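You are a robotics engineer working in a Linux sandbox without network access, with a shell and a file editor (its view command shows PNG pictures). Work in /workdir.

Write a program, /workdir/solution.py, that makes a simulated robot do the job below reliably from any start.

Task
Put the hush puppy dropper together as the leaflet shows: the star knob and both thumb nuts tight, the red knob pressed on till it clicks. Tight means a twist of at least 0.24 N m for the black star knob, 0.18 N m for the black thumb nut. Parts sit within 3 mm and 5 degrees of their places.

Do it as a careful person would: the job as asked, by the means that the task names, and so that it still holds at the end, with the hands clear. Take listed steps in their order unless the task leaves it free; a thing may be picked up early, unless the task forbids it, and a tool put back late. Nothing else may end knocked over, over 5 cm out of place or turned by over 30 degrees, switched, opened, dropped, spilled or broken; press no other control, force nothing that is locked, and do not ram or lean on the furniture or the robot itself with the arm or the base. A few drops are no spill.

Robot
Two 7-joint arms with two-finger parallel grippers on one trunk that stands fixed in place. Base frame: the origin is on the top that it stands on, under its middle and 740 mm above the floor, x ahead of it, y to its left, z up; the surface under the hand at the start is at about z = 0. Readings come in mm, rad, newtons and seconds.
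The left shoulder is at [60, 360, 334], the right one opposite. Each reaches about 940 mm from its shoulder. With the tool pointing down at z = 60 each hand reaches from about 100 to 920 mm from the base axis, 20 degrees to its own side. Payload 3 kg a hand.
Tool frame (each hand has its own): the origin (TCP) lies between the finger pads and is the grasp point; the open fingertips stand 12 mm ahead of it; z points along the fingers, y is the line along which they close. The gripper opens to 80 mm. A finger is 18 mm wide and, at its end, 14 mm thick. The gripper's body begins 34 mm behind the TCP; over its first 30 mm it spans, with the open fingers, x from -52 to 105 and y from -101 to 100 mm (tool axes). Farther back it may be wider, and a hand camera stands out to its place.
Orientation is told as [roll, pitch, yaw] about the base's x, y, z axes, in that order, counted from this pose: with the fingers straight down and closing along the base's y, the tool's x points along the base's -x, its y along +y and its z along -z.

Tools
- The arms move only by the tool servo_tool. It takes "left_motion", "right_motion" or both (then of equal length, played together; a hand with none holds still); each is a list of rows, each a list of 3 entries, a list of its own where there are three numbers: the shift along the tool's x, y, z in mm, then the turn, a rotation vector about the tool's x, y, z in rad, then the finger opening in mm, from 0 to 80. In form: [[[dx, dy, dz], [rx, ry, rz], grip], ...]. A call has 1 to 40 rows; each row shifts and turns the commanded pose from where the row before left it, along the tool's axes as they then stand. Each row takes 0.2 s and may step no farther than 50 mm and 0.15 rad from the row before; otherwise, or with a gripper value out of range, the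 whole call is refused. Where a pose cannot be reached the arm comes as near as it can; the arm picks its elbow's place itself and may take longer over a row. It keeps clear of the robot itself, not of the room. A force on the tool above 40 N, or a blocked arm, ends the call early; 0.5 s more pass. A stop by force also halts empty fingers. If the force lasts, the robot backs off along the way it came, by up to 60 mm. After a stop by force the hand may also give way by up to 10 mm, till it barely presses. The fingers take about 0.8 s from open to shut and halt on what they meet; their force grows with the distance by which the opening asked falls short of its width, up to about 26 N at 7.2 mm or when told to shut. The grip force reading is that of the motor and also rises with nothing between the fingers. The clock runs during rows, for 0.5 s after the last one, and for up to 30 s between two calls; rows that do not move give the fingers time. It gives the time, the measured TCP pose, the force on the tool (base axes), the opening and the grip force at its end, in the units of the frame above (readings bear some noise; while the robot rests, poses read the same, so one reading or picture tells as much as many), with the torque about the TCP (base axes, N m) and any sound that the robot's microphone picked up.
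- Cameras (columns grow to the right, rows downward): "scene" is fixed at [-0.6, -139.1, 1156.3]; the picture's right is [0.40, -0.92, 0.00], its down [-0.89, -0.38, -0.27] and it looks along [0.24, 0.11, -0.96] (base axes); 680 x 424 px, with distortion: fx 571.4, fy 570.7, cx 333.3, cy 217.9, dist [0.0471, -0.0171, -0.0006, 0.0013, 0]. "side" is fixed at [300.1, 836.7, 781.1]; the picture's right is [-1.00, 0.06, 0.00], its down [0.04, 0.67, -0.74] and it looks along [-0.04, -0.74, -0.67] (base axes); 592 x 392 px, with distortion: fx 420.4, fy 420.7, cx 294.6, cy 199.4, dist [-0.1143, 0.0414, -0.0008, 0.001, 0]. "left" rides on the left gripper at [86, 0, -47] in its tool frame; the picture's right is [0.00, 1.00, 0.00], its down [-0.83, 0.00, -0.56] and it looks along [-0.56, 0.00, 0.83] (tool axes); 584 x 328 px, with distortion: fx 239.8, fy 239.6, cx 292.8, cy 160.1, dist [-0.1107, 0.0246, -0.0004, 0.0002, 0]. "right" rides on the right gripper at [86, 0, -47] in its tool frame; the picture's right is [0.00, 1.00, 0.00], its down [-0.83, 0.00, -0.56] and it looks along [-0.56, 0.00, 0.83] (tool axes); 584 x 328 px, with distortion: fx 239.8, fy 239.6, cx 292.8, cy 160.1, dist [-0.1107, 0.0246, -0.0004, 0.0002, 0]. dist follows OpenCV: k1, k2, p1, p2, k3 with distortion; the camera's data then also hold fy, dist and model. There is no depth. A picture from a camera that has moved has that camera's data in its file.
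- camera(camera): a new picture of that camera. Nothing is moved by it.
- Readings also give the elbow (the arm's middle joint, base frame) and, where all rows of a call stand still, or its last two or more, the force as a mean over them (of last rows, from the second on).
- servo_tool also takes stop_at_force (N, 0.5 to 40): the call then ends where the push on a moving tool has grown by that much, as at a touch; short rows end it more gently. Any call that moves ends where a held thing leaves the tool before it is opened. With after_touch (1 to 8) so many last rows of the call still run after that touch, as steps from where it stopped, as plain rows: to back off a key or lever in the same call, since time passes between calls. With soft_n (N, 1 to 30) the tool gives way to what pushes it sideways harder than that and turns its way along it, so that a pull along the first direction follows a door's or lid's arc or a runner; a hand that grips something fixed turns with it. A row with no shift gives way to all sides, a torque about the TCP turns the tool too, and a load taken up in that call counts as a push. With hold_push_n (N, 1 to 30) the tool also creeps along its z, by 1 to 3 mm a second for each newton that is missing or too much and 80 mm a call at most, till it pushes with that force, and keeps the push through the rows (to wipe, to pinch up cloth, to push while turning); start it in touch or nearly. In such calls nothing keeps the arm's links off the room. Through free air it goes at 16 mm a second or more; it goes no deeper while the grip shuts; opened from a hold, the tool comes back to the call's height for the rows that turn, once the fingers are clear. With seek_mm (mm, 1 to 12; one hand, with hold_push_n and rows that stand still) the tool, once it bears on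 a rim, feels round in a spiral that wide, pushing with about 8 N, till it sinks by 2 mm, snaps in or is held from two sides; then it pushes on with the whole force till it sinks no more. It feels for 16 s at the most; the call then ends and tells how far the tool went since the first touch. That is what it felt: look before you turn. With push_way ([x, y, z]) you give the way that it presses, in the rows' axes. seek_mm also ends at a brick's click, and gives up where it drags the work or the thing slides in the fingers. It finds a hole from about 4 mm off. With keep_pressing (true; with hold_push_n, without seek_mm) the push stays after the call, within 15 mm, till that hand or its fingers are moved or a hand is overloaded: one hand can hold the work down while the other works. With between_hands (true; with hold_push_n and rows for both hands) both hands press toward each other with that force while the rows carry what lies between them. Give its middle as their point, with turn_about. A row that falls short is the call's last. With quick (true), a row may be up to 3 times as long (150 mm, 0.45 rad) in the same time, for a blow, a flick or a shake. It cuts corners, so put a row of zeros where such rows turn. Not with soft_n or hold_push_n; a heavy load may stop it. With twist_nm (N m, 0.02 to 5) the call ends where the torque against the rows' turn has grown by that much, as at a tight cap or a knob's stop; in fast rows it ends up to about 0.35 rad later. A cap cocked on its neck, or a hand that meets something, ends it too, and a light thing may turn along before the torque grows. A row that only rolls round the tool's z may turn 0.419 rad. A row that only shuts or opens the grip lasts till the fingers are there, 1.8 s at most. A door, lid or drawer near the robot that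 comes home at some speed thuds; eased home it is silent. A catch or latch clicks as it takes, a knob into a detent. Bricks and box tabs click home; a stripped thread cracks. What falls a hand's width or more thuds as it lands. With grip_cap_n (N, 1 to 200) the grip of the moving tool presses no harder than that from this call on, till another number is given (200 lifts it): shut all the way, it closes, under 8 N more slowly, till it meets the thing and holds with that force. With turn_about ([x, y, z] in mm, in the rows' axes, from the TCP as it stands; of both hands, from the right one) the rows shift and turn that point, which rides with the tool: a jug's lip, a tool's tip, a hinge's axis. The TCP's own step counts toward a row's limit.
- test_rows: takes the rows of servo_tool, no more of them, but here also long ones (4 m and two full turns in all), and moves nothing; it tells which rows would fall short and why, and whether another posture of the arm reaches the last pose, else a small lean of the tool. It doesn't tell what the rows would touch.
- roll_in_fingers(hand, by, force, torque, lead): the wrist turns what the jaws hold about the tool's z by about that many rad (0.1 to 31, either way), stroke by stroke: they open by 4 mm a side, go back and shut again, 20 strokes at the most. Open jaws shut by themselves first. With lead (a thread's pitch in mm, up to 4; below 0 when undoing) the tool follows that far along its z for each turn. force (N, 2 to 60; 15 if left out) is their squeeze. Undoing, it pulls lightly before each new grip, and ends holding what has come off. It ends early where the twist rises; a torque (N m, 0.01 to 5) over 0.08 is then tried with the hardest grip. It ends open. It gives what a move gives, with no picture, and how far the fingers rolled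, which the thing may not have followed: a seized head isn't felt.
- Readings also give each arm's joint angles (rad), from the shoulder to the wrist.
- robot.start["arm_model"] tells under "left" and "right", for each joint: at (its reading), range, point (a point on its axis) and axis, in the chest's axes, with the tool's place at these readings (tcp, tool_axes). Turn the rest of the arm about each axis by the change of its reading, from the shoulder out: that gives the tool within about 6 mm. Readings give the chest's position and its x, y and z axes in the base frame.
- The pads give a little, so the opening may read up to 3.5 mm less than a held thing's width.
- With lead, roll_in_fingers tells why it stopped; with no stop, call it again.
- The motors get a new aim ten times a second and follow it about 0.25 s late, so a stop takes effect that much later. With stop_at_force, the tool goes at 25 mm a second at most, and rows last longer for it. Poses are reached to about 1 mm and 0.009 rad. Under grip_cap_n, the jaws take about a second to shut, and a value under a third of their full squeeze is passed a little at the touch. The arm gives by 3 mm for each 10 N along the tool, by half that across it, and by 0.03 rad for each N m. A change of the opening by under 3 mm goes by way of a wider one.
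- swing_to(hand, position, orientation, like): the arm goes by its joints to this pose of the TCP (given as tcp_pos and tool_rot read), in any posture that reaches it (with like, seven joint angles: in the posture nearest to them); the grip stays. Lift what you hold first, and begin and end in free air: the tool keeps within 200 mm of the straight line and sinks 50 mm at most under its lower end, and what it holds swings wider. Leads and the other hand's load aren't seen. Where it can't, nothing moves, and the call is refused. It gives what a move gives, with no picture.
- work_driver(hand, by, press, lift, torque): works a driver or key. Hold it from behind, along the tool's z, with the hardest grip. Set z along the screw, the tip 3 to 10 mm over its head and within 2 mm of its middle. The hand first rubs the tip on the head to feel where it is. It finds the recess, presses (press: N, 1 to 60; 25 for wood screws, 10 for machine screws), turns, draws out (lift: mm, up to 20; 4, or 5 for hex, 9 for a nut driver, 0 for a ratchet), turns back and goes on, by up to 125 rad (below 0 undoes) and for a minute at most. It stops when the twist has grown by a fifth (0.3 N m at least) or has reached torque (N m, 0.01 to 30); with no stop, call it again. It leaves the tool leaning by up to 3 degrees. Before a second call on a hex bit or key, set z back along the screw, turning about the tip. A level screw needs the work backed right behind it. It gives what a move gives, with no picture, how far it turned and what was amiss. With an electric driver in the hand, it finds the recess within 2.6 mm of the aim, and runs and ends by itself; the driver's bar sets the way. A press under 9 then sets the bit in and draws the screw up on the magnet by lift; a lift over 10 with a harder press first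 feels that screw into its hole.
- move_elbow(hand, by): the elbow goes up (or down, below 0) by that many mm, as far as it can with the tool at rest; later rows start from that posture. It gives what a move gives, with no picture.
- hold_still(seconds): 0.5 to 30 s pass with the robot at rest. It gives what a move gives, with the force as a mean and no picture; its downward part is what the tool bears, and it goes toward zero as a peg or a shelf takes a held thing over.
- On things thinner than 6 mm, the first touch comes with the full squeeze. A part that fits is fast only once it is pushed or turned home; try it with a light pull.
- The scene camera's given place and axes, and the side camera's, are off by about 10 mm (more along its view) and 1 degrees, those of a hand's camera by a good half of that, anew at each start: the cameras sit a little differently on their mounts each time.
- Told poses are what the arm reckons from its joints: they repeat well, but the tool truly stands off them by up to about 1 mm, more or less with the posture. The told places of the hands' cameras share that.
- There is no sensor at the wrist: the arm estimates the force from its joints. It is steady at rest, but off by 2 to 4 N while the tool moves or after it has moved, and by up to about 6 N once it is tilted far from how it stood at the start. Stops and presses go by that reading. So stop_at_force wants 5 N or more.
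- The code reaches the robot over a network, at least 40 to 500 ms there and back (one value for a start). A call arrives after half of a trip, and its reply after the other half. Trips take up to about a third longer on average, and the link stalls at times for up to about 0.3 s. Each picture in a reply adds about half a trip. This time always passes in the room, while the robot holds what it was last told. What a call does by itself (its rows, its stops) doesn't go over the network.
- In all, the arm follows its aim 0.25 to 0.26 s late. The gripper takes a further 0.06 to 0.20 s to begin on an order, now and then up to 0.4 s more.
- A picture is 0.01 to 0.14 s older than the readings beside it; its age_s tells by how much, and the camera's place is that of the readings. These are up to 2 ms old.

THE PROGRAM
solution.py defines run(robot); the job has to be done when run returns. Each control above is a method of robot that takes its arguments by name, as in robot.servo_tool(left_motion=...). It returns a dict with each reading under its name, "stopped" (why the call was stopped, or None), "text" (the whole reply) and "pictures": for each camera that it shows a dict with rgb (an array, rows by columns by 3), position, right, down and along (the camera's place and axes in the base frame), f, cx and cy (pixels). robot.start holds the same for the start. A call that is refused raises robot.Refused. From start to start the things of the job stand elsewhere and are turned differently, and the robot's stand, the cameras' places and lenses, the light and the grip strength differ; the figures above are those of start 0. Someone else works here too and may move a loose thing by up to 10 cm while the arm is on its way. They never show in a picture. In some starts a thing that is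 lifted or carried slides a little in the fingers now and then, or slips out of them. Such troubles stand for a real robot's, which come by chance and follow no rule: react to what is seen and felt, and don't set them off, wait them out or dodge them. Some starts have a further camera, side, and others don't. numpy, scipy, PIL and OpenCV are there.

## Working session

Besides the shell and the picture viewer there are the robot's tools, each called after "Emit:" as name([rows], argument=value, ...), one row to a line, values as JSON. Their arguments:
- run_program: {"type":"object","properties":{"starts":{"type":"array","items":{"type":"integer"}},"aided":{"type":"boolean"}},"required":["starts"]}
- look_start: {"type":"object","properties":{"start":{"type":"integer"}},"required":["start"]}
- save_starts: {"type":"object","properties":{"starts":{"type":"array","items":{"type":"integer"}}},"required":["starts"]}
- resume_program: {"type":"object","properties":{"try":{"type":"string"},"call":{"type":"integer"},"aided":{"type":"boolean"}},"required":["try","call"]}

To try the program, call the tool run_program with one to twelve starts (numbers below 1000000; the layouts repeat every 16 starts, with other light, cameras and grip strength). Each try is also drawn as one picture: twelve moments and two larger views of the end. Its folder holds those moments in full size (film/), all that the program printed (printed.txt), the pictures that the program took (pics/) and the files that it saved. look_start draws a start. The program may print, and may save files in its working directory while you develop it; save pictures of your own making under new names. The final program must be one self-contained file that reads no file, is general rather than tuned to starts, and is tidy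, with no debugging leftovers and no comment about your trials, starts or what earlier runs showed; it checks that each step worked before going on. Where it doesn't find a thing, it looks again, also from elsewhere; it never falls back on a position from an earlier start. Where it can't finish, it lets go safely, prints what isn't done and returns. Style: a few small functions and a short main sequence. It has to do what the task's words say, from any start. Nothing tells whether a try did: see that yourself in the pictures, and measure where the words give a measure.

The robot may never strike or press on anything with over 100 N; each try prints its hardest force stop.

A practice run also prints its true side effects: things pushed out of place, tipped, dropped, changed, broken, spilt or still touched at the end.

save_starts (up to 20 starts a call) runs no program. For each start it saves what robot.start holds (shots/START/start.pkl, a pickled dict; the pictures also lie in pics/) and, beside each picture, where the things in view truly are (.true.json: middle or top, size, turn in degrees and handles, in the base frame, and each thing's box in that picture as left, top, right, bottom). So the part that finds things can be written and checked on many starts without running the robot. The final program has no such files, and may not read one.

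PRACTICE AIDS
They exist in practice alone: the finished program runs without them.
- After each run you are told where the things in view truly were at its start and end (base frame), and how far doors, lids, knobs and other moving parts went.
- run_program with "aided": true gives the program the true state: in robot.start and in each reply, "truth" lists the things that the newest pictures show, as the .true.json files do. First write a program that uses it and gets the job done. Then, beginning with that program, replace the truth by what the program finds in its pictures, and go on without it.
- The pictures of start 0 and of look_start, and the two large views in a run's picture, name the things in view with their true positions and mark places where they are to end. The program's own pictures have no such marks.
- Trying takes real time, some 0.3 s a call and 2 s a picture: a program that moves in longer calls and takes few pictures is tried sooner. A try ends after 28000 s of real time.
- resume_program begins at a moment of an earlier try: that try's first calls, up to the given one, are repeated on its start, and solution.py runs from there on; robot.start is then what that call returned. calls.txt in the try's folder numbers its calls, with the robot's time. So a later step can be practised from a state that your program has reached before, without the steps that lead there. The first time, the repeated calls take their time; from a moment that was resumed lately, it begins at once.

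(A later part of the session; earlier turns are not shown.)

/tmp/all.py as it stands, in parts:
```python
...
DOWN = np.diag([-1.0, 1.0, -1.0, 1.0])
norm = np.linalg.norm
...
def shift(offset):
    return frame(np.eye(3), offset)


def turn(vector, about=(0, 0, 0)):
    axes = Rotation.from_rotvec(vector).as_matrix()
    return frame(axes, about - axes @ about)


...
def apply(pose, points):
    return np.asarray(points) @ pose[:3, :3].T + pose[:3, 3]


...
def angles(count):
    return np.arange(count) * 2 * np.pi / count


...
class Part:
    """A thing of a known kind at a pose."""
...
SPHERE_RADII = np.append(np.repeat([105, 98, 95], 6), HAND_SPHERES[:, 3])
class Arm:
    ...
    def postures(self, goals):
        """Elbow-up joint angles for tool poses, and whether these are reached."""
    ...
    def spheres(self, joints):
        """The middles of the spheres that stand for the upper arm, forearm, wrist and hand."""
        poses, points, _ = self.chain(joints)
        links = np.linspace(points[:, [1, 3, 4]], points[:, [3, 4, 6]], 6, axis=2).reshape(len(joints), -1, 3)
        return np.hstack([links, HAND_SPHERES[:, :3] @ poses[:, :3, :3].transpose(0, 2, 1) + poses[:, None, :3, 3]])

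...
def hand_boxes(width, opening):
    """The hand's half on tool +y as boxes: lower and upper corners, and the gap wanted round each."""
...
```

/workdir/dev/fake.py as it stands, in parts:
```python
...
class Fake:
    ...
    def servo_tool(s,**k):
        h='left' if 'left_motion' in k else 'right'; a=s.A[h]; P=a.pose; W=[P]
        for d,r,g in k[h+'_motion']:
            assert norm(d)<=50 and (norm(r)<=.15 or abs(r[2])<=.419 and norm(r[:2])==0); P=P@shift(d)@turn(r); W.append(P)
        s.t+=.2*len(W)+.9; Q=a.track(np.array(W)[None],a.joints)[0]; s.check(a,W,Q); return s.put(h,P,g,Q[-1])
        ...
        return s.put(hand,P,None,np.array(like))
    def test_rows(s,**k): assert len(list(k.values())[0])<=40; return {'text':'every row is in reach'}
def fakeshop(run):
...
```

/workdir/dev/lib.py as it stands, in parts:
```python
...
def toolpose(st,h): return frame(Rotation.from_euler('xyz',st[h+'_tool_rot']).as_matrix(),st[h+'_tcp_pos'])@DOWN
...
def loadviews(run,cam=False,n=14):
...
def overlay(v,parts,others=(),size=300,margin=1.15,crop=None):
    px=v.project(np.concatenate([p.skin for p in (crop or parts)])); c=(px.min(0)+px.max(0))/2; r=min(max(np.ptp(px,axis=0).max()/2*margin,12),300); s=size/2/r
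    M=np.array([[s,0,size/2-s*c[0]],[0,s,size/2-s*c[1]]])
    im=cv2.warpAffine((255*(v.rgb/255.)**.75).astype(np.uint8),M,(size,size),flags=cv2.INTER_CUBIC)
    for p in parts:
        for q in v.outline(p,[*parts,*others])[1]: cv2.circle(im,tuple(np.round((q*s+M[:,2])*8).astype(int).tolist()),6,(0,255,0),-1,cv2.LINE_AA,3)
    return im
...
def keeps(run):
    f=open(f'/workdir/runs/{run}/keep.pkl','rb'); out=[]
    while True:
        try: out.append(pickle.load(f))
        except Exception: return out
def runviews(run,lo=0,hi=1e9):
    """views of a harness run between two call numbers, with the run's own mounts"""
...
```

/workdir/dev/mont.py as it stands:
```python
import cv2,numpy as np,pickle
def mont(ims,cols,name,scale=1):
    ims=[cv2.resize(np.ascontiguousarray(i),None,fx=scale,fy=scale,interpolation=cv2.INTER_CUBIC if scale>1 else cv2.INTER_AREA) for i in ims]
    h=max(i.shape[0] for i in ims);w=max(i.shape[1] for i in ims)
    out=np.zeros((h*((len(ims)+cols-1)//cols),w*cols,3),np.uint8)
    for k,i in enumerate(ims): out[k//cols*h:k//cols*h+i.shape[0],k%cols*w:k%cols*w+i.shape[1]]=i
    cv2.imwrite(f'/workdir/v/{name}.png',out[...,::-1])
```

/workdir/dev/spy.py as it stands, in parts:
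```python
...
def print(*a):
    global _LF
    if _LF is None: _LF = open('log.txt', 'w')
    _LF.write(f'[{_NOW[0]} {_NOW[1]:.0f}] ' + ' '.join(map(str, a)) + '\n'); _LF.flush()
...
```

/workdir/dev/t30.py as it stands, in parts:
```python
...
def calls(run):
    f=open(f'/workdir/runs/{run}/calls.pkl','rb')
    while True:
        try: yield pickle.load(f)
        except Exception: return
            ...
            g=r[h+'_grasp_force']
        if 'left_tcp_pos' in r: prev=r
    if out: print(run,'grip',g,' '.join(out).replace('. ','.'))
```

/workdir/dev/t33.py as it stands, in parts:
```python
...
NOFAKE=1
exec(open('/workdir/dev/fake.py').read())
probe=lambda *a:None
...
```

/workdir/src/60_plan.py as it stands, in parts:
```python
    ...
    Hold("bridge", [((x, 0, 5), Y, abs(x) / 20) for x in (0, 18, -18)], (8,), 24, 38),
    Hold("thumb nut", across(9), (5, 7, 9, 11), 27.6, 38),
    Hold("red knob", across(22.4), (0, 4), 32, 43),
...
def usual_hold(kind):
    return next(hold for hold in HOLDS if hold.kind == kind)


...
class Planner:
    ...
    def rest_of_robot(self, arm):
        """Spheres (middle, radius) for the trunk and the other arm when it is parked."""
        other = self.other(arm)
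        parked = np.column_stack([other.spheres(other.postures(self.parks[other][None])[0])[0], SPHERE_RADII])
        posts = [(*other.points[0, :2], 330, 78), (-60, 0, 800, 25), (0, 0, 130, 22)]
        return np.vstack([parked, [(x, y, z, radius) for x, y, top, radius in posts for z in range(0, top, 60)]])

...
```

```bash
cd /workdir; export OMP_NUM_THREADS=1 OPENBLAS_NUM_THREADS=1; cat > /tmp/t.py <<'E'
NOFAKE=1
exec(open('/workdir/dev/fake.py').read())
C=calls('021_start27')
for i in range(735,856):
    n,k,r=C[i]
    if 'left_tcp_pos' in r: st=r
    if n=='test_rows' and 'every' not in r['text'] and abs(k['left_motion'][0][0][2]-80)<5: print(i,toolpose(st,'left')[:3,2].round(2),r['text'][42:230].replace('no clear posture reaches the last pose from here','NCP'))
w,f=fakeshop('015_start11'); pl=w.planner; print(w.arms[1].limits)
part=min((p for p in w.room.loose if p.kind=='thumb nut'),key=lambda p:norm(p.centre-(137,-261,7))); hold=usual_hold(part.kind)
for arm in w.arms:
    O=list(product(range(-60,61,8),(0,10,20),angles(36))); O+=[(a,-b,c) for a,b,c in O if b]
    T=np.array([shift(part.centre)@turn(y*Z)@DOWN@turn(np.radians(s)*X)@turn(np.radians(t)*Y)@shift(-9*Z) for t,s,y in O])
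    q,ok=arm.postures(T); rob=pl.rest_of_robot(arm); D=(cdist(arm.spheres(q).reshape(-1,3),rob[:,:3])-rob[:,3]).min(1).reshape(len(T),-1)-SPHERE_RADII; sp=np.where(ok,D.min(1),-999)
    low,high,_=hand_boxes(27,38); cs=np.array([np.where(p,low,high)[3:]*(1,s,1) for *p,s in product(*[(0,1)]*3,(1,-1))]).reshape(-1,3); fl=np.array([apply(t,cs)[:,2].min() for t in T])
    seen=set()
    for i in np.argsort(-sp):
        if O[i][:2] not in seen and len(seen)<7 and fl[i]>-6 and sp[i]>-99: seen.add(O[i][:2]); print(arm.side,O[i][:2],T[i,:3,2].round(2),'spare %.0f floor %.0f'%(sp[i],fl[i]),D[i].argmin(),q[i].round(1))
E
python3 /tmp/t.py | cut -c1-220
```

```text
740 [-0.19 -0.32 -0.93] the arm would meet the robot's body; short by 27.0 mm and 0.0 rad; NCP; it does with the tool turned by [-0.244, -0.052, 0.07] rad about the ba
754 [-0.33 -0.18 -0.93] the arm would meet the robot's body; short by 30.0 mm and 0.0 rad; NCP; it does with the tool turned by [-0.244, 0.07, 0.07] rad about the base
772 [ 0.   -0.38 -0.93] the arm would meet the robot's body; short by 39.0 mm and 0.0 rad; NCP; it does with the tool turned by [-0.262, 0.0, 0.0] rad about the base a
790 [-0.19 -0.33 -0.93] the arm would meet the robot's body; short by 23.0 mm and 0.017 rad; NCP; it does with the tool turned by [-0.244, -0.052, 0.07] rad about the 
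804 [-0.33 -0.18 -0.93] the arm would meet the robot's body; short by 31.0 mm and 0.0 rad; NCP; it does with the tool turned by [-0.244, 0.087, 0.07] rad about the bas
822 [-0.02 -0.37 -0.93] the arm would meet the robot's body; short by 36.0 mm and 0.017 rad; NCP; it does with the tool turned by [-0.262, 0.0, 0.0] rad about the base
840 [-0.2  -0.32 -0.93] the arm would meet the robot's body; short by 20.0 mm and 0.017 rad; NCP; it does with the tool turned by [-0.244, -0.035, 0.07] rad about the 
854 [-0.34 -0.16 -0.93] the arm would meet the robot's body; short by 34.0 mm and 0.017 rad; NCP; it does with the tool turned by [-0.227, 0.105, 0.07] rad about the b
[[-2.86 -1.73 -2.86  0.1  -2.86 -0.58 -3.65]
 [ 2.86  1.73  2.86  3.04  2.86  3.12  2.08]]
left (-28, 0) [-0.3  -0.36 -0.88] spare 4 floor -4 17 [ 1.   0.8  0.4  2.   0.7  0.1 -1.7]
left (-20, -20) [-0.14 -0.45 -0.88] spare 2 floor -1 17 [ 1.   0.8  0.5  2.1  0.4 -0.1 -1.8]
left (-20, 20) [-0.42 -0.21 -0.88] spare 0 floor -1 17 [ 1.1  0.8  0.3  1.9  0.7  0.5 -1.1]
left (-20, 10) [-0.22 -0.31 -0.93] spare -6 floor 7 17 [ 1.1  0.7  0.3  2.   0.5  0.2 -0.9]
left (-20, -10) [-0.21 -0.31 -0.93] spare -6 floor 7 17 [ 1.1  0.7  0.3  2.   0.5  0.1 -1.8]
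left (-20, 0) [-0.22 -0.26 -0.94] spare -10 floor 11 17 [ 1.2  0.7  0.3  2.   0.5  0.2 -1.4]
left (-12, -20) [-0.01 -0.39 -0.92] spare -11 floor 5 17 [ 1.3  0.7  0.1  2.1  0.1 -0.1 -1.4]
```

```bash
cd /workdir; export OMP_NUM_THREADS=1 OPENBLAS_NUM_THREADS=1; cat > /tmp/t.py <<'E'
exec(open('/workdir/dev/lib.py').read())
run='021_start20'; K=keeps(run); M={k[2]:k[3] for k in K if k[1]=='mount'}; pickle.dump(M,open(f'/workdir/runs/{run}/mount0.pkl','wb')); V=loadviews(run); ims=[]
for k in [k for k in K if k[1]=='seen' and k[2]=='spring'][:2]:
    vs=[v for v in V if v.call<=k[0]][-3:]
    ims+=[overlay(v,[Part('spring',k[3])],size=260,margin=1.6) for v in vs]+[overlay(vs[-1],[],size=260,margin=5,crop=[Part('spring',k[3])])]
mont(ims,4,'a',1)
E
python3 /tmp/t.py
```

```text
(no output)
```

View /workdir/v/a.png

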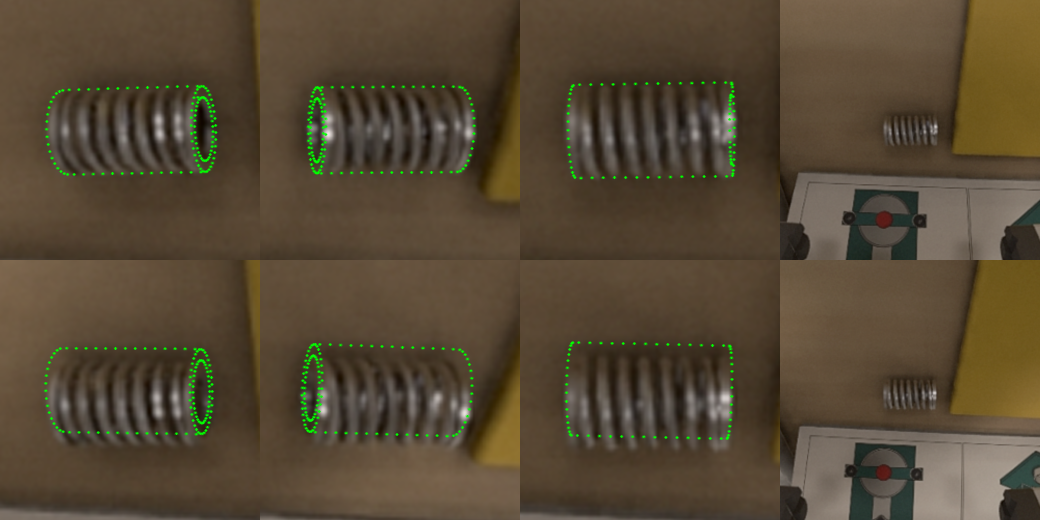

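```bash
cd /workdir; export OMP_NUM_THREADS=1 OPENBLAS_NUM_THREADS=1; sed -n 41,80p dev/lib.py | cut -c1-200; cat > /tmp/t.py <<'E'
exec(open('/workdir/dev/lib.py').read())
ims=[]
for run in ('020_start13','021_start23'):
  K=keeps(run); V=runviews(run)
  for k in [k for k in K if k[1] in('seen','load','seated') and k[2]=='spring'][:4]:
    vs=[v for v in V if v.call<=k[0]][-3:]
    ims+=[overlay(vs[-1 if k[1]=='load' else 0],[Part('spring',k[3])] if len(ims)%4==2 else [],size=260,margin=1.3,crop=[Part('spring',k[3])])]
mont(ims,4,'a',1)
E
python3 /tmp/t.py;  dev/L 021_start23 7 8 150 | grep -v -e cruise -e 'adjust stand' -e STOP | head -20
```

```text
def shottruth(start):
    T={}
    for f in glob.glob(f'/workdir/shots/*/pics/*.true.json'):
        if int(f.split('/')[3])%16==start%16:
            for t in json.load(open(f))['things']:
                if 'centre' in t and not any(n==t['name'] and norm(np.subtract(c,t['centre']))<12 for n,c in T): T[t['name'],tuple(t['centre'])]=t
    return list(T.values())
def desc(P):
    return f"{P[:3,3].round(1)} lean {np.degrees(lean(P)):.1f} yaw {np.degrees(np.arctan2(P[1,0],P[0,0])):.1f}"
def keeps(run):
    f=open(f'/workdir/runs/{run}/keep.pkl','rb'); out=[]
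    while True:
        try: out.append(pickle.load(f))
        except Exception: return out
def runviews(run,lo=0,hi=1e9):
    """views of a harness run between two call numbers, with the run's own mounts"""
    C=calls(run); M={k[2]:k[3] for k in keeps(run) if k[1]=='mount'}
    fs=[f for f in sorted(glob.glob(f'/workdir/runs/{run}/pics/*.png'),key=lambda f:int(f.split('/')[-1].split('_')[0])) if '/000_' not in f]
    fs=fs[-sum(n=='camera' for n,k,r in C):]; V=[]
    for i,(n,k,r) in enumerate(C):
        if 'left_tcp_pos' in r: st=r
        if n=='camera':
            f=fs.pop(0); h=k['camera']
            if lo<=i<=hi:
                p=dict(r['pictures'][h]); p['rgb']=cv2.imread(f)[...,::-1].copy(); v=View(p,toolpose(st,h),st[h+'_gripper_width'],M[h]); v.side=h; v.call=i; v.truth=truthparts(r.get('truth',[])); V.ap
    return V
[628 927] ===== 7 spring
[628 927] choose spring right total 1.5 direct fitter right 1.3 tilt 0 world 0 [0. 0. 32.]
[645 962] seen spring 0.70 [-0.15 0.1 0.4] at [360.7 -80.8 8.] lean 0.0 | err [-0.3 0.2 0.2] tilt 0
[650 970] gripped 18.2 29.0 [0.9 -0.9 2.7]
[653 973] load loose [-2.71 -0.08 2.57] [0.08 2.55 -0.] 0.64 -> 0.73 at [361.8 -79.9 55.4] lean 2.6 | err [1.4 1.5 -2.4] tilt 0
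[669 993] load loose [-2.99 0.21 1.66] [-0.05 -1.18 0.] 0.51 -> 0.61 at [342.3 188.8 271.8] lean 1.2 | err [-6.3 1.7 -4.] tilt 3
[669 993] adjust plunger 1 [-0.01 0.04 -0.01] 0.66 at [346.2 188.7 104.6] lean 0.1 | err [0. 0.6 0.6] tilt 0
[672 1000] felt [0.57 0.44 50.63] [0. 0.1 0.3]
[673 1018] felt [0.77 -2.06 49.73] [1.6 1.4 7.9]
[685 1030] load loose [-0.49 -0.16 2.35] [-0.01 1.73 -0.] 0.39 -> 0.50 at [346.3 185.7 264.6] lean 1.8 | err [-5.2 1.8 -7.2] tilt 5
[685 1030] adjust plunger 1 [0.22 0.11 -0.] 0.68 at [346.1 188.9 104.5] lean 0.1 | err [0.2 -0.3 0.5] tilt 0
[688 1037] felt [0.04 0.55 47.27] [0.5 -1.1 1.9]
[689 1054] felt [1.74 1.85 46.87] [-1.1 -1.3 9.3]
[701 1066] load loose [0.92 -0.02 -0.06] [0.03 1.08 -0.] 0.46 -> 0.52 at [348.4 191.5 266.8] lean 0.9 | err [-3.8 1.5 -7.] tilt 9
[701 1066] adjust plunger 1 [0.02 0.28 0.] 0.66 at [346.3 189.1 104.7] lean 0.1 | err [0.3 -0.1 0.7] tilt 0
[704 1073] felt [-0.26 0.27 46.62] [0.6 -0.5 1.8]
[705 1090] felt [2.24 0.17 46.52] [-1.3 -1.1 9.2]
[706 1092] Setback with the spring: the spring does not go in
[706 1092] put down 3.144849430544883 [170. 80. 0.] 0.0
[714 1108] load loose [-4.73 -0.02 2.08] [-0. -5.29 -0.] 0.51 -> 0.53 at [163.8 80.1 47.9] lean 5.4 | err [-9.6 0.1 -9.] tilt 9
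```

View /workdir/v/a.png

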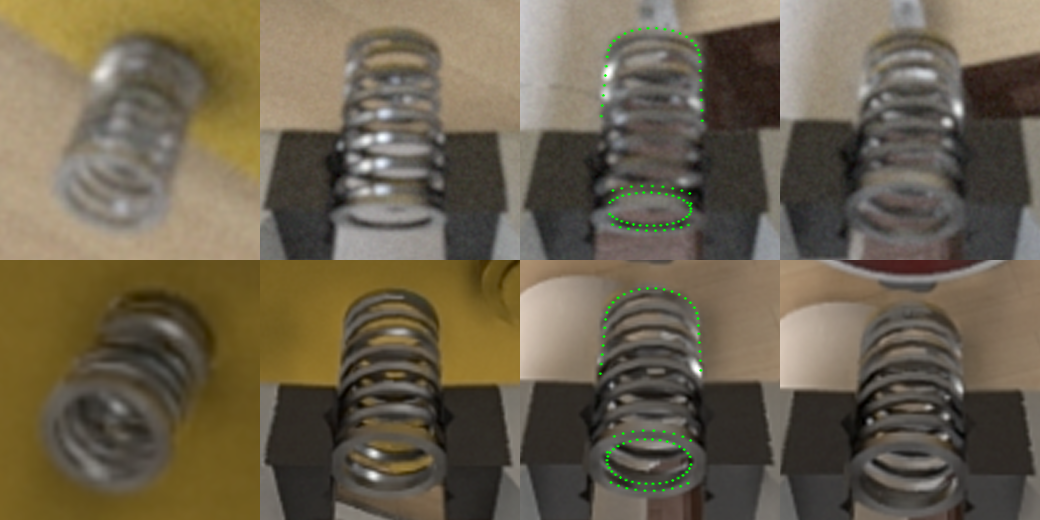

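```bash
cd /workdir && wc -l src/* && cat src/10_head* src/20_shapes*
```

```text
   90 src/10_head.py
  149 src/20_shapes.py
  246 src/30_views.py
  135 src/40_find.py
  279 src/50_arm.py
  324 src/60_plan.py
  438 src/70_work.py
 1661 total
"""Assembles the hush puppy dropper in the order of its leaflet.

The hand cameras are calibrated on a survey of the table. Parts are found by fitting
their shapes to the pictures, and are measured again before each grasp, in the hand
and once seated. Lengths are in mm, angles in rad, poses are 4 x 4 matrices.
"""
from collections import namedtuple
from functools import cache, cached_property
from itertools import combinations, product

import cv2
import numpy as np
from scipy import ndimage
from scipy.optimize import least_squares
from scipy.spatial import cKDTree
from scipy.spatial.distance import cdist
from scipy.spatial.transform import Rotation
from scipy.special import expit

X, Y, Z = np.eye(3)
DOWN = np.diag([-1.0, 1.0, -1.0, 1.0])
norm = np.linalg.norm


class Setback(Exception):
    """An action did not have the intended result."""


class Refusal(Setback):
    """The robot did not take an order."""


# ---------------------------------------------------------------- geometry

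def frame(axes, origin):
    axes, origin = np.asarray(axes, float), np.asarray(origin, float)
    pose = np.zeros(np.broadcast_shapes(axes.shape[:-2], origin.shape[:-1]) + (4, 4))
    pose[..., :3, :3], pose[..., :3, 3], pose[..., 3, 3] = axes, origin, 1
    return pose


def shift(offset):
    return frame(np.eye(3), offset)


def turn(vector, about=(0, 0, 0)):
    axes = Rotation.from_rotvec(vector).as_matrix()
    return frame(axes, about - axes @ about)


def turn_vector(pose):
    return Rotation.from_matrix(pose[..., :3, :3]).as_rotvec()


def inverse(pose):
    return np.linalg.inv(pose)


def apply(pose, points):
    return np.asarray(points) @ pose[:3, :3].T + pose[:3, 3]


def unit(vectors):
    return vectors / np.maximum(norm(vectors, axis=-1, keepdims=True), 1e-9)


def angles(count):
    return np.arange(count) * 2 * np.pi / count


def lean(pose):
    """The angle between a pose's z axis and the vertical."""
    return np.arccos(np.clip(pose[..., 2, 2], -1, 1))


def between(start, end, fractions):
    """Poses on the straight way from start to end."""
    fractions = np.asarray(fractions)[..., None]
    poses = start @ turn(fractions * turn_vector(inverse(start) @ end))
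    poses[..., :3, 3] += fractions * (end[:3, 3] - start[:3, 3])
    return poses


def steps(start, end, length, angle):
    """The way from start to end, cut into steps of at most this length and angle."""
    change = inverse(start) @ end
    count = int(max(norm(change[:3, 3]) / length, norm(turn_vector(change)) / angle)) + 1
    return between(start, end, np.arange(1, count + 1) / count)


# ---------------------------------------------------------------- shapes

def circle(radius, turns=angles(36)):
    return np.column_stack([radius * np.cos(turns), radius * np.sin(turns)])


def rectangle(x0, x1, y0, y1):
    return np.array([(x0, y0), (x1, y0), (x1, y1), (x0, y1)], float)


def loft(*levels):
    """A solid through counter-clockwise outlines, given as (outline, z) from the bottom up."""
    return np.array([np.column_stack([outline, np.full(len(outline), z)]) for outline, z in levels])


def prism(outline, z0, z1):
    return loft((outline, z0), (outline, z1))


def block(x0, x1, y0, y1, z0, z1):
    return prism(rectangle(x0, x1, y0, y1), z0, z1)


def bevelled(x0, x1, y0, y1, z0, z1, bevel):
    inner = rectangle(x0 + bevel, x1 - bevel, y0 + bevel, y1 - bevel).repeat(2, axis=0)
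    out = -np.roll(circle(bevel, angles(4)).repeat(2, axis=0), -1, axis=0)
    return loft((inner + out / 100, z0), (inner + out, z0 + bevel), (inner + out, z1 - bevel), (inner + out / 100, z1))


def turned(*profile, at=(0, 0)):
    return loft(*[(circle(radius) + at, z) for radius, z in profile])


def edge_pieces(solid, outward):
    """Short pieces of a solid's edges: middle, extent and the normals of both faces."""
    around, upward = np.roll(solid, -1, 1) - solid, np.diff(solid, axis=0)
    sides = outward * unit(np.cross(around[:-1] + around[1:], upward))
    cap = np.broadcast_to(Z, sides[:1].shape)
    faces = np.concatenate([-cap, sides, cap])
    edges = np.concatenate([np.stack([solid, around, faces[:-1], faces[1:]], 2),
                            np.stack([solid[:-1], upward, np.roll(sides, 1, 1), sides], 2)])
    for start, extent, first, second in edges.reshape(-1, 4, 3):
        count = int(norm(extent) / 2.5) + 1
        for index in range(count):
            yield start + extent * (index + 0.5) / count, extent / count, first, second


class Shape:
    """A rigid shape: its edges, the 1 mm cells that it fills and points on its surface."""

    def __init__(self, *solids, hollows=()):
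        corners = np.concatenate([solid.reshape(-1, 3) for solid in solids])
        self.low = np.floor(corners.min(0)) - 1
        self.cells = np.zeros(np.ceil(corners.max(0) - self.low).astype(int) + 1, bool)
        for solid, filled in [(s, True) for s in solids] + [(h, False) for h in hollows]:
            self._fill(solid, filled)
        self.edges = self._exposed([piece for solid in solids for piece in edge_pieces(solid, 1)]
                                   + [piece for hollow in hollows for piece in edge_pieces(hollow, -1)])
        self.centre = np.argwhere(self.cells).mean(0) + self.low + 0.5
        self.radius = norm(corners - self.centre, axis=1).max()
        skin = np.argwhere(self.cells & ~ndimage.binary_erosion(self.cells))
        skin = np.random.default_rng(0).permutation(skin)
        self.skin = skin[np.sort(np.unique(skin // 4, axis=0, return_index=True)[1])] + self.low + 0.5

    def _fill(self, solid, filled):
        solid = solid - self.low
        for lower, upper in zip(solid, solid[1:]):
            for level in range(round(lower[0, 2]), round(upper[0, 2])):
                share = np.clip((level + 0.5 - lower[0, 2]) / (upper[0, 2] - lower[0, 2]), 0, 1)
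                outline = 5 * (lower + share * (upper - lower))[:, 1::-1]
                fine = np.zeros(5 * np.array(self.cells.shape[:2]), np.uint8)
                cv2.fillPoly(fine, [outline.astype(np.int32)], 1)
                self.cells[fine[2::5, 2::5] > 0, level] = filled

    def _exposed(self, pieces):
        """The edge pieces that are not buried, each with a point in the air beside it."""
        middle, extent, first, second = np.array(pieces).transpose(1, 0, 2)
        first[self.contains(middle + 1.2 * unit(first + second))] *= -1
        beside = middle + 1.2 * unit(first + second)
        return np.array([middle, extent, first, second, beside])[:, ~self.contains(beside)]

    def contains(self, points):
        index = np.moveaxis((points - self.low).astype(np.int32), -1, 0)
        return self.cells.ravel()[np.ravel_multi_index(index, self.cells.shape, mode="clip")]

    def hides(self, points, eye):
        """Which points cannot be seen from the eye; both are given in the shape's frame."""
        ways = unit(eye - points)
        nearest = ((self.centre - points) * ways).sum(1)
        near = norm(points + np.maximum(nearest, 0)[:, None] * ways - self.centre, axis=1) < self.radius
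        along = np.maximum(nearest[near] - self.radius, 0)[:, None] + np.arange(0, 2 * self.radius, 2.0)
        near[near] = self.contains(points[near, None] + along[..., None] * ways[near, None]).any(1)
        return near


def arm_outline():
    half = np.vstack([circle(26, np.linspace(-1.48, -0.39, 7)), [(49.6, -9.8), (49.6, 9.8)],
                      circle(26, np.linspace(0.39, 0.82, 3)), [(17.7, 123.6)]])
    return np.vstack([half, half[::-1] * (-1, 1)])


def star_outline(mean_radius, lobe):
    return circle(mean_radius + lobe * np.cos(5 * angles(60)), angles(60))


def ball_profile(radius, height):
    return [(radius * np.cos(a), height + radius * np.sin(a)) for a in np.linspace(-0.86, 1.25, 11)]


SHAPES = {
    "stand": Shape(
        bevelled(-65, 65, -60, 130, 0, 16, 1.5), bevelled(-15, 15, 90, 120, 12, 88, 1.8),
        block(-9.8, 9.8, 95.2, 114.8, 88, 103.4), turned((3.8, 103), (3.8, 116.2), (2.8, 117.2), at=(0, 105)),
        loft((rectangle(-7, 7, 89, 90), 41), (rectangle(-7, 7, 28, 90), 80), (rectangle(-7, 7, 28, 90), 88)),
        turned((34, 16), (34, 20.5)), hollows=[turned((28, 16), (31, 20.5))]),
    "cup": Shape(turned((26.5, 0), (28.5, 26)), hollows=[turned((23.7, 3), (25.4, 26))]),
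    "arm": Shape(
        prism(arm_outline(), 0, 16), *[turned((2.7, 16), (2.7, 38), (1.2, 44), at=(x, 0)) for x in (-38.8, 38.8)],
        hollows=[turned((16.6, 0), (16.6, 15), (17.6, 16)), block(-10.6, 10.6, 94.4, 115.6, 0, 16)]),
    "star knob": Shape(
        turned((13.5, 0), (13.5, 15.5)),
        loft((star_outline(17.8, 2.05), 15.5), (star_outline(17.8, 2.05), 24.5), (star_outline(14.95, 1.45), 28)),
        hollows=[turned((4.3, 0), (4.3, 15))]),
    "nozzle": Shape(
        turned((12.7, 0), (15.9, 10), (15.9, 34), (23, 34), (23, 42), (15, 42), (15, 53), (13.4, 56)),
        hollows=[turned((9, 0), (10.2, 56))]),
    "ring": Shape(turned((23.5, 0), (23.5, 5)), hollows=[turned((15.5, 0), (15.5, 5))]),
    "hopper": Shape(
        turned((24, 0), (24, 6), (19.5, 6), (19.5, 14), (52, 50), (52, 80)),
        block(51, 82, -13, 13, 68, 80), block(-82, -51, -13, 13, 68, 80), block(-38, 38, -7, 7, 0, 6),
        *[turned((3, 80), (3, 103), at=(x, 0)) for x in (-70, 70)],
        *[turned((8, 0), (8, 6), at=(x, 0)) for x in (-38.8, 38.8)],
        hollows=[turned((15.6, 0), (15.6, 15), (49, 51), (49, 80))]),
    "plunger": Shape(turned((6, 0), (9, 6), (9, 18), (14, 19), (14, 26), (7, 34), (6, 34), (6, 55), (10.5, 55),
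                            (10.5, 59), (6, 59), (6, 116), (3.5, 116), (3.5, 125), (2, 128))),
    "spring": Shape(turned((9.7, 0), (9.7, 32.5)), hollows=[turned((7.2, 0), (7.2, 32.5))]),
    "bridge": Shape(block(-82, 82, -12, 12, 0, 10),
                    hollows=[turned((r, 0), (r, 10), at=(x, 0)) for x, r in ((-70, 3.6), (0, 6.7), (70, 3.6))]),
    "thumb nut": Shape(turned((8.7, 0), (8.7, 4), (13.6, 4), (13.8, 9), (13.3, 14)), hollows=[turned((3.3, 0), (3.3, 14))]),
    "red knob": Shape(turned((10.4, 0), *ball_profile(16, 22.4)), hollows=[turned((3.7, 0), (3.7, 13))]),
    "pegs": Shape(
        turned((19, 0), (19, 7)), turned((7, 0), (7, 20), at=(0, 80)), turned((6, 0), (6, 12), at=(90, 0)),
        turned((14, 0), (14, 18), at=(85, 80)), *[block(-68, -32, y - 4, y + 4, 0, 8) for y in (-43, 33)]),
    "pads": Shape(block(-7.9, 8.7, 39.7, 49.3, -5, 9.9), block(-7.9, 8.7, -49.3, -39.7, -5, 9.9)),
    "finger": Shape(loft((rectangle(-13, 13, 10, 29), -40), (rectangle(-13, 13, 10, 29), -24),
                         (rectangle(-10.5, 10.5, -2, 19), -9), (rectangle(-10, 10, -2, 16), 13))),
}
REVERSIBLE = ("ring", "spring", "bridge")
```

```bash
cd /workdir && cat src/30_views*
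```

```text
class Part:
    """A thing of a known kind at a pose."""

    def __init__(self, kind, pose):
        self.kind, self.shape, self.pose = kind, SHAPES[kind], pose

    @property
    def centre(self):
        return apply(self.pose, self.shape.centre)

    @property
    def skin(self):
        return apply(self.pose, self.shape.skin)

    def moved(self, change):
        return Part(self.kind, change @ self.pose)

    def hides(self, points, eye):
        back = inverse(self.pose)
        return self.shape.hides(apply(back, points + 3 * unit(eye - points)), apply(back, eye))


# ---------------------------------------------------------------- pictures

MOUNT = frame([[0, -0.8273, -0.5618], [1, 0, 0], [0, -0.5618, 0.8273]], [86, 0, -47])


def sample(image, pixels):
    """An image's values at (..., 2) pixel positions; zero outside of it."""
    count = pixels.size // 2
    where = np.zeros((count // 64 + 1, 64, 2), np.float32)
    where.reshape(-1, 2)[:count] = pixels.reshape(-1, 2)
    values = cv2.remap(image, where, None, cv2.INTER_LINEAR).reshape(where.size // 2, -1)
    return values[:count].reshape(pixels.shape[:-1] + image.shape[2:])


class View:
    """A hand camera's picture, with the tool pose, finger opening and load with which it was taken."""

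    def __init__(self, picture, tool, opening, mount, load=None):
        self.picture, self.tool, self.opening, self.load = picture, tool, opening, load
        self.rgb = np.asarray(picture["rgb"], np.uint8)
        self.pose = tool @ mount
        self.eye = self.pose[:3, 3]
        self.focal = np.array([picture["f"], picture.get("fy", picture["f"])])
        self.middle = np.array([picture["cx"], picture["cy"]])
        self.distortion = picture.get("dist", [0] * 5)

    def _distort(self, plane):
        k1, k2, p1, p2, k3 = self.distortion
        x, y = plane[..., 0], plane[..., 1]
        square = np.minimum(x * x + y * y, 4)
        scale = 1 + square * (k1 + square * (k2 + square * k3)) + 2 * (p1 * y + p2 * x)
        return np.stack([x * scale + p2 * square, y * scale + p1 * square], -1)

    def project(self, points):
        local = (points - self.eye) @ self.pose[:3, :3]
        plane = np.clip(local[..., :2] / np.maximum(local[..., 2:], 1e-3), -9, 9)
        return self._distort(plane) * self.focal + self.middle

    def rays(self, pixels):
        """The pixels' directions in the camera's axes."""
        plane = wanted = (pixels - self.middle) / self.focal
        for _ in range(12):
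            plane = plane + wanted - self._distort(plane)
        return np.column_stack([plane, np.ones(len(plane))])

    def cover(self, *clouds):
        """A mask of the convex outlines of point clouds."""
        mask = np.zeros(self.rgb.shape[:2], np.uint8)
        for cloud in clouds:
            cv2.fillConvexPoly(mask, cv2.convexHull(self.project(cloud).round().astype(np.int32)), 1)
        return mask

    @cached_property
    def clear(self):
        """1 where the picture is not taken up by the hand's own fingers or its load."""
        finger, sides = SHAPES["finger"].skin, () if self.opening is None else (1, -1)
        slices = [(finger[abs(finger[:, 2] - z) < 9] + self.opening / 2 * Y) * (1, side, 1)
                  for z in range(-35, 15, 8) for side in sides] + ([self.load.skin] if self.load else [])
        return np.pad(1 - self.cover(*[apply(self.tool, cloud) for cloud in slices])[3:-3, 3:-3], 3)

    @cached_property
    def slopes(self):
        """The colour gradients along columns and rows, relative to the local brightness."""
        smooth = cv2.GaussianBlur(self.rgb.astype(np.float32), (0, 0), 0.7)
        level = cv2.GaussianBlur(smooth.mean(2), (0, 0), 4)[..., None] + 30
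        return [cv2.Scharr(smooth, -1, *order, scale=1 / 32) / level for order in ((1, 0), (0, 1))]

    @cached_property
    def colours(self):
        """How far each pixel (0 to 255) has each colour, judged against the wood of the table."""
        r, g, b = np.log(cv2.GaussianBlur(self.rgb.astype(np.float32), (0, 0), 0.8) + 12).transpose(2, 0, 1)
        wooden = (abs(r - b - 0.45) < 0.2) & (r - g < 0.35) & (r > np.percentile(r, 30))
        warmth, level = np.median(np.append((r - b)[wooden], 0.4)), np.percentile(r, 70)
        red, teal, yellow = expit((r - g - 0.47) / 0.04), expit((g - r - 0.14) / 0.03), expit((g - b - 0.5) / 0.05)
        warm, dark = expit((r - b - 0.65 * warmth) / 0.025), expit((level - g - 0.62) / 0.1)
        plain = (1 - red) * (1 - teal)
        ground = plain * warm * expit((g - level + 1) / 0.1)
        shares = {"red": red, "teal": teal, "yellow": plain * yellow, "ground": ground,
                  "steel": (plain - ground) * expit((r - b + 0.15) / 0.025),
                  "white": plain * (1 - warm) * (1 - dark), "black": plain * dark * (1 - yellow)}
        return {name: (255 * share).astype(np.uint8) for name, share in shares.items()}

    @cached_property
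    def edge_maps(self):
        """Nearness (0 to 255) to an edge, for eight directions, stacked one above the other."""
        maps, (du, dv) = [], self.slopes
        for nu, nv in circle(1, angles(16)[:8]).astype(np.float32):
            strength = np.maximum(norm(du * nu + dv * nv, axis=-1) - norm(du * nv - dv * nu, axis=-1), 0)
            distinct = (255 * strength ** 2 / (strength ** 2 + 0.07 ** 2)).astype(np.uint8)
            maps.append(cv2.GaussianBlur(cv2.dilate(distinct, np.ones((3, 3))), (0, 0), 1.2) * self.clear)
        return np.vstack(maps)

    def sees(self, points):
        return sample(self.clear, self.project(points)) > 0

    def contrast(self, pixels, normals):
        """The strength of edges that run across the normals at these pixels."""
        du, dv = (sample(slope, pixels) for slope in self.slopes)
        nu, nv = normals[..., :1], normals[..., 1:]
        return np.maximum(norm(du * nu + dv * nv, axis=-1) - norm(du * nv - dv * nu, axis=-1), 0)

    def outline(self, part, others=(), most=500):
        """A part's visible edges: points, pixels, normals in the picture and weights."""
        middle, extent, first, second, beside = part.shape.edges
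        eye = apply(inverse(part.pose), self.eye)
        facing = [((eye - middle) * face).sum(1) > 0 for face in (first, second)]
        rim = facing[0] != facing[1]
        keep = np.flatnonzero(rim | facing[0] & ((first * second).sum(1) < 0.8))
        keep = keep[::len(keep) // most + 1]
        keep = keep[~part.shape.hides(beside[keep], eye)]
        for other in others:
            if other is not part:
                keep = keep[~other.hides(apply(part.pose, middle[keep]), self.eye)]
        keep = keep[self.sees(apply(part.pose, middle[keep]))]
        points = apply(part.pose, middle[keep])
        pixels = self.project(points)
        along = 10 * (self.project(apply(part.pose, middle[keep] + extent[keep] / 10)) - pixels)
        weights = np.minimum(norm(along, axis=1), 4) * np.where(rim[keep], 1, 0.5)
        return points, pixels, unit(along)[:, ::-1] * (1, -1), weights

    def nearest_edges(self, pixels, normals, reach):
        """How far along the normals the picture's edges lie, and how distinct they are (0 to 1)."""
        offsets = np.arange(-reach - 0.5, reach + 0.6, 0.5)
        profile = self.contrast(pixels[:, None] + offsets[:, None] * normals[:, None], normals[:, None])
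        before, here, after = profile[:, :-2], profile[:, 1:-1], profile[:, 2:]
        places = offsets[1:-1] + 0.25 * (after - before) / np.maximum(2 * here - before - after, 1e-6)
        distinct = here ** 2 / (here ** 2 + 0.05 ** 2) * (here >= before) * (here > after)
        best = np.arange(len(pixels)), (distinct * here ** 0.3 / (1 + (2 * places / reach) ** 2)).argmax(1)
        return np.clip(places[best], -reach, reach), distinct[best]


# ---------------------------------------------------------------- measuring

def edge_equations(parts, views, others, pivot, reach):
    """For each visible edge piece: its pixel motion per shift and turn, its miss, distinctness and weight."""
    rows = [np.zeros((0, 9))]
    for view, part in product(views, parts):
        points, pixels, normals, weights = view.outline(part, [*parts, *others])
        if len(points):
            motion = ((view.project(points[:, None] + 0.1 * np.eye(3)) - pixels[:, None]) * normals[:, None]).sum(2) * 10
            rows.append(np.column_stack([motion, np.cross(points - pivot, motion),
                                         *view.nearest_edges(pixels, normals, reach), weights]))
    rows = np.concatenate(rows)
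    return rows[:, :6], *rows[:, 6:].T


def fit(parts, views, slack, others=(), reaches=(6, 4, 3, 2, 2)):
    """The rigid motion that lays the parts' edges on those in the pictures.

    slack gives the expected size of the shifts along, and the turns about, the base axes.
    """
    pivot, total, change = parts[-1].centre, np.zeros(6), np.eye(4)
    stiffness = np.diag(20 / np.square(slack))
    for reach in reaches:
        motion, miss, distinct, weight = edge_equations(
            [part.moved(change) for part in parts], views, others, pivot + total[:3], reach)
        step = np.zeros(6)
        for scale in (0.6, 0.4, 0.3, 0.25, 0.25):
            trusted = motion.T * distinct * weight / (1 + ((miss - motion @ step) / (scale * reach)) ** 2)
            step = np.linalg.solve(trusted @ motion + stiffness, trusted @ miss - stiffness @ total)
        change = shift(step[:3]) @ turn(step[3:], pivot + total[:3]) @ change
        total += step
    return change


def support(parts, views, others=()):
    """The share of the parts' visible edges that the pictures confirm."""
    _, miss, distinct, weight = edge_equations(parts, views, others, 0, 2)
    return (weight * distinct / (1 + (miss / 1.2) ** 4)).sum() / (weight.sum() + 10)


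def matched_rays(views):
    """Features that two views share: the views' indices and the rays in both."""
    sift, found = cv2.SIFT_create(contrastThreshold=0.015, enable_precise_upscale=True), []
    for view in views:
        spots, traits = sift.detectAndCompute(view.rgb, cv2.erode(view.clear, np.ones((25, 25))))
        found.append((view.rays(np.reshape([spot.pt for spot in spots], (-1, 2))), traits))
    matches = [(i, j, found[i][0][best.queryIdx], found[j][0][best.trainIdx])
               for i, j in combinations(range(len(views)), 2) if min(len(found[i][0]), len(found[j][0])) > 1
               for best, runner_up in cv2.BFMatcher().knnMatch(found[i][1], found[j][1], k=2)
               if best.distance < 0.8 * runner_up.distance]
    return [np.array(column) for column in zip(*matches)]


def landmarks(views):
    """Points on patterned surfaces, where matched rays meet in clusters."""
    first, second, *rays = matched_rays(views)
    poses = np.array([view.pose for view in views])
    a, b = (unit(np.einsum("nij,nj->ni", poses[index, :3, :3], ray)) for index, ray in zip((first, second), rays))
    base, normal = poses[second, :3, 3] - poses[first, :3, 3], np.cross(a, b)
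    points = poses[first, :3, 3] + a * ((np.cross(base, b) * normal).sum(1) / ((normal ** 2).sum(1) + 1e-9))[:, None]
    points = points[(abs((base * unit(normal)).sum(1)) < 2) & (norm(normal, axis=1) > 0.15)]
    return points[cKDTree(points).query(points, 4)[0][:, -1] < 15]


def calibrate(views):
    """The camera's pose on the hand for which matched rays meet and the open pads are in their places."""
    first, second, first_rays, second_rays = matched_rays(views)
    tools = np.array([view.tool for view in views])

    def misses(mount, keep=slice(None)):
        one, two = tools[first[keep]] @ mount, tools[second[keep]] @ mount
        a = np.einsum("nij,nj->ni", one[:, :3, :3], first_rays[keep])
        b = np.einsum("nij,nj->ni", two[:, :3, :3], second_rays[keep])
        planes = np.cross(one[:, :3, 3] - two[:, :3, 3], [a, b])
        return views[0].focal[0] * (planes[0] * b).sum(1) / np.sqrt((planes ** 2).sum((0, 2)) + 1)

    def improved(mount, gate, may_shift):
        def changed(change):
            return shift(may_shift * change[:3]) @ turn(change[3:] / 1000) @ mount

        keep = abs(misses(mount)) < gate
        return changed(least_squares(lambda change: misses(changed(change), keep), np.zeros(6),
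                                     loss="cauchy", f_scale=gate / 4).x)

    mount = MOUNT
    for gate in (15, 4, 1.5):
        mount = improved(mount, gate, True)
    in_hand = [View(view.picture, np.eye(4), None, mount) for view in views]
    offset = fit([Part("pads", np.eye(4))], in_hand, (9, 9, 9, 1e-4, 1e-4, 1e-4), reaches=(12, 8, 5, 3, 2))
    print("pads", offset[:3, 3], len(first))  # dev
    return improved(improved(inverse(offset) @ mount, 4, False), 1.5, False)
```

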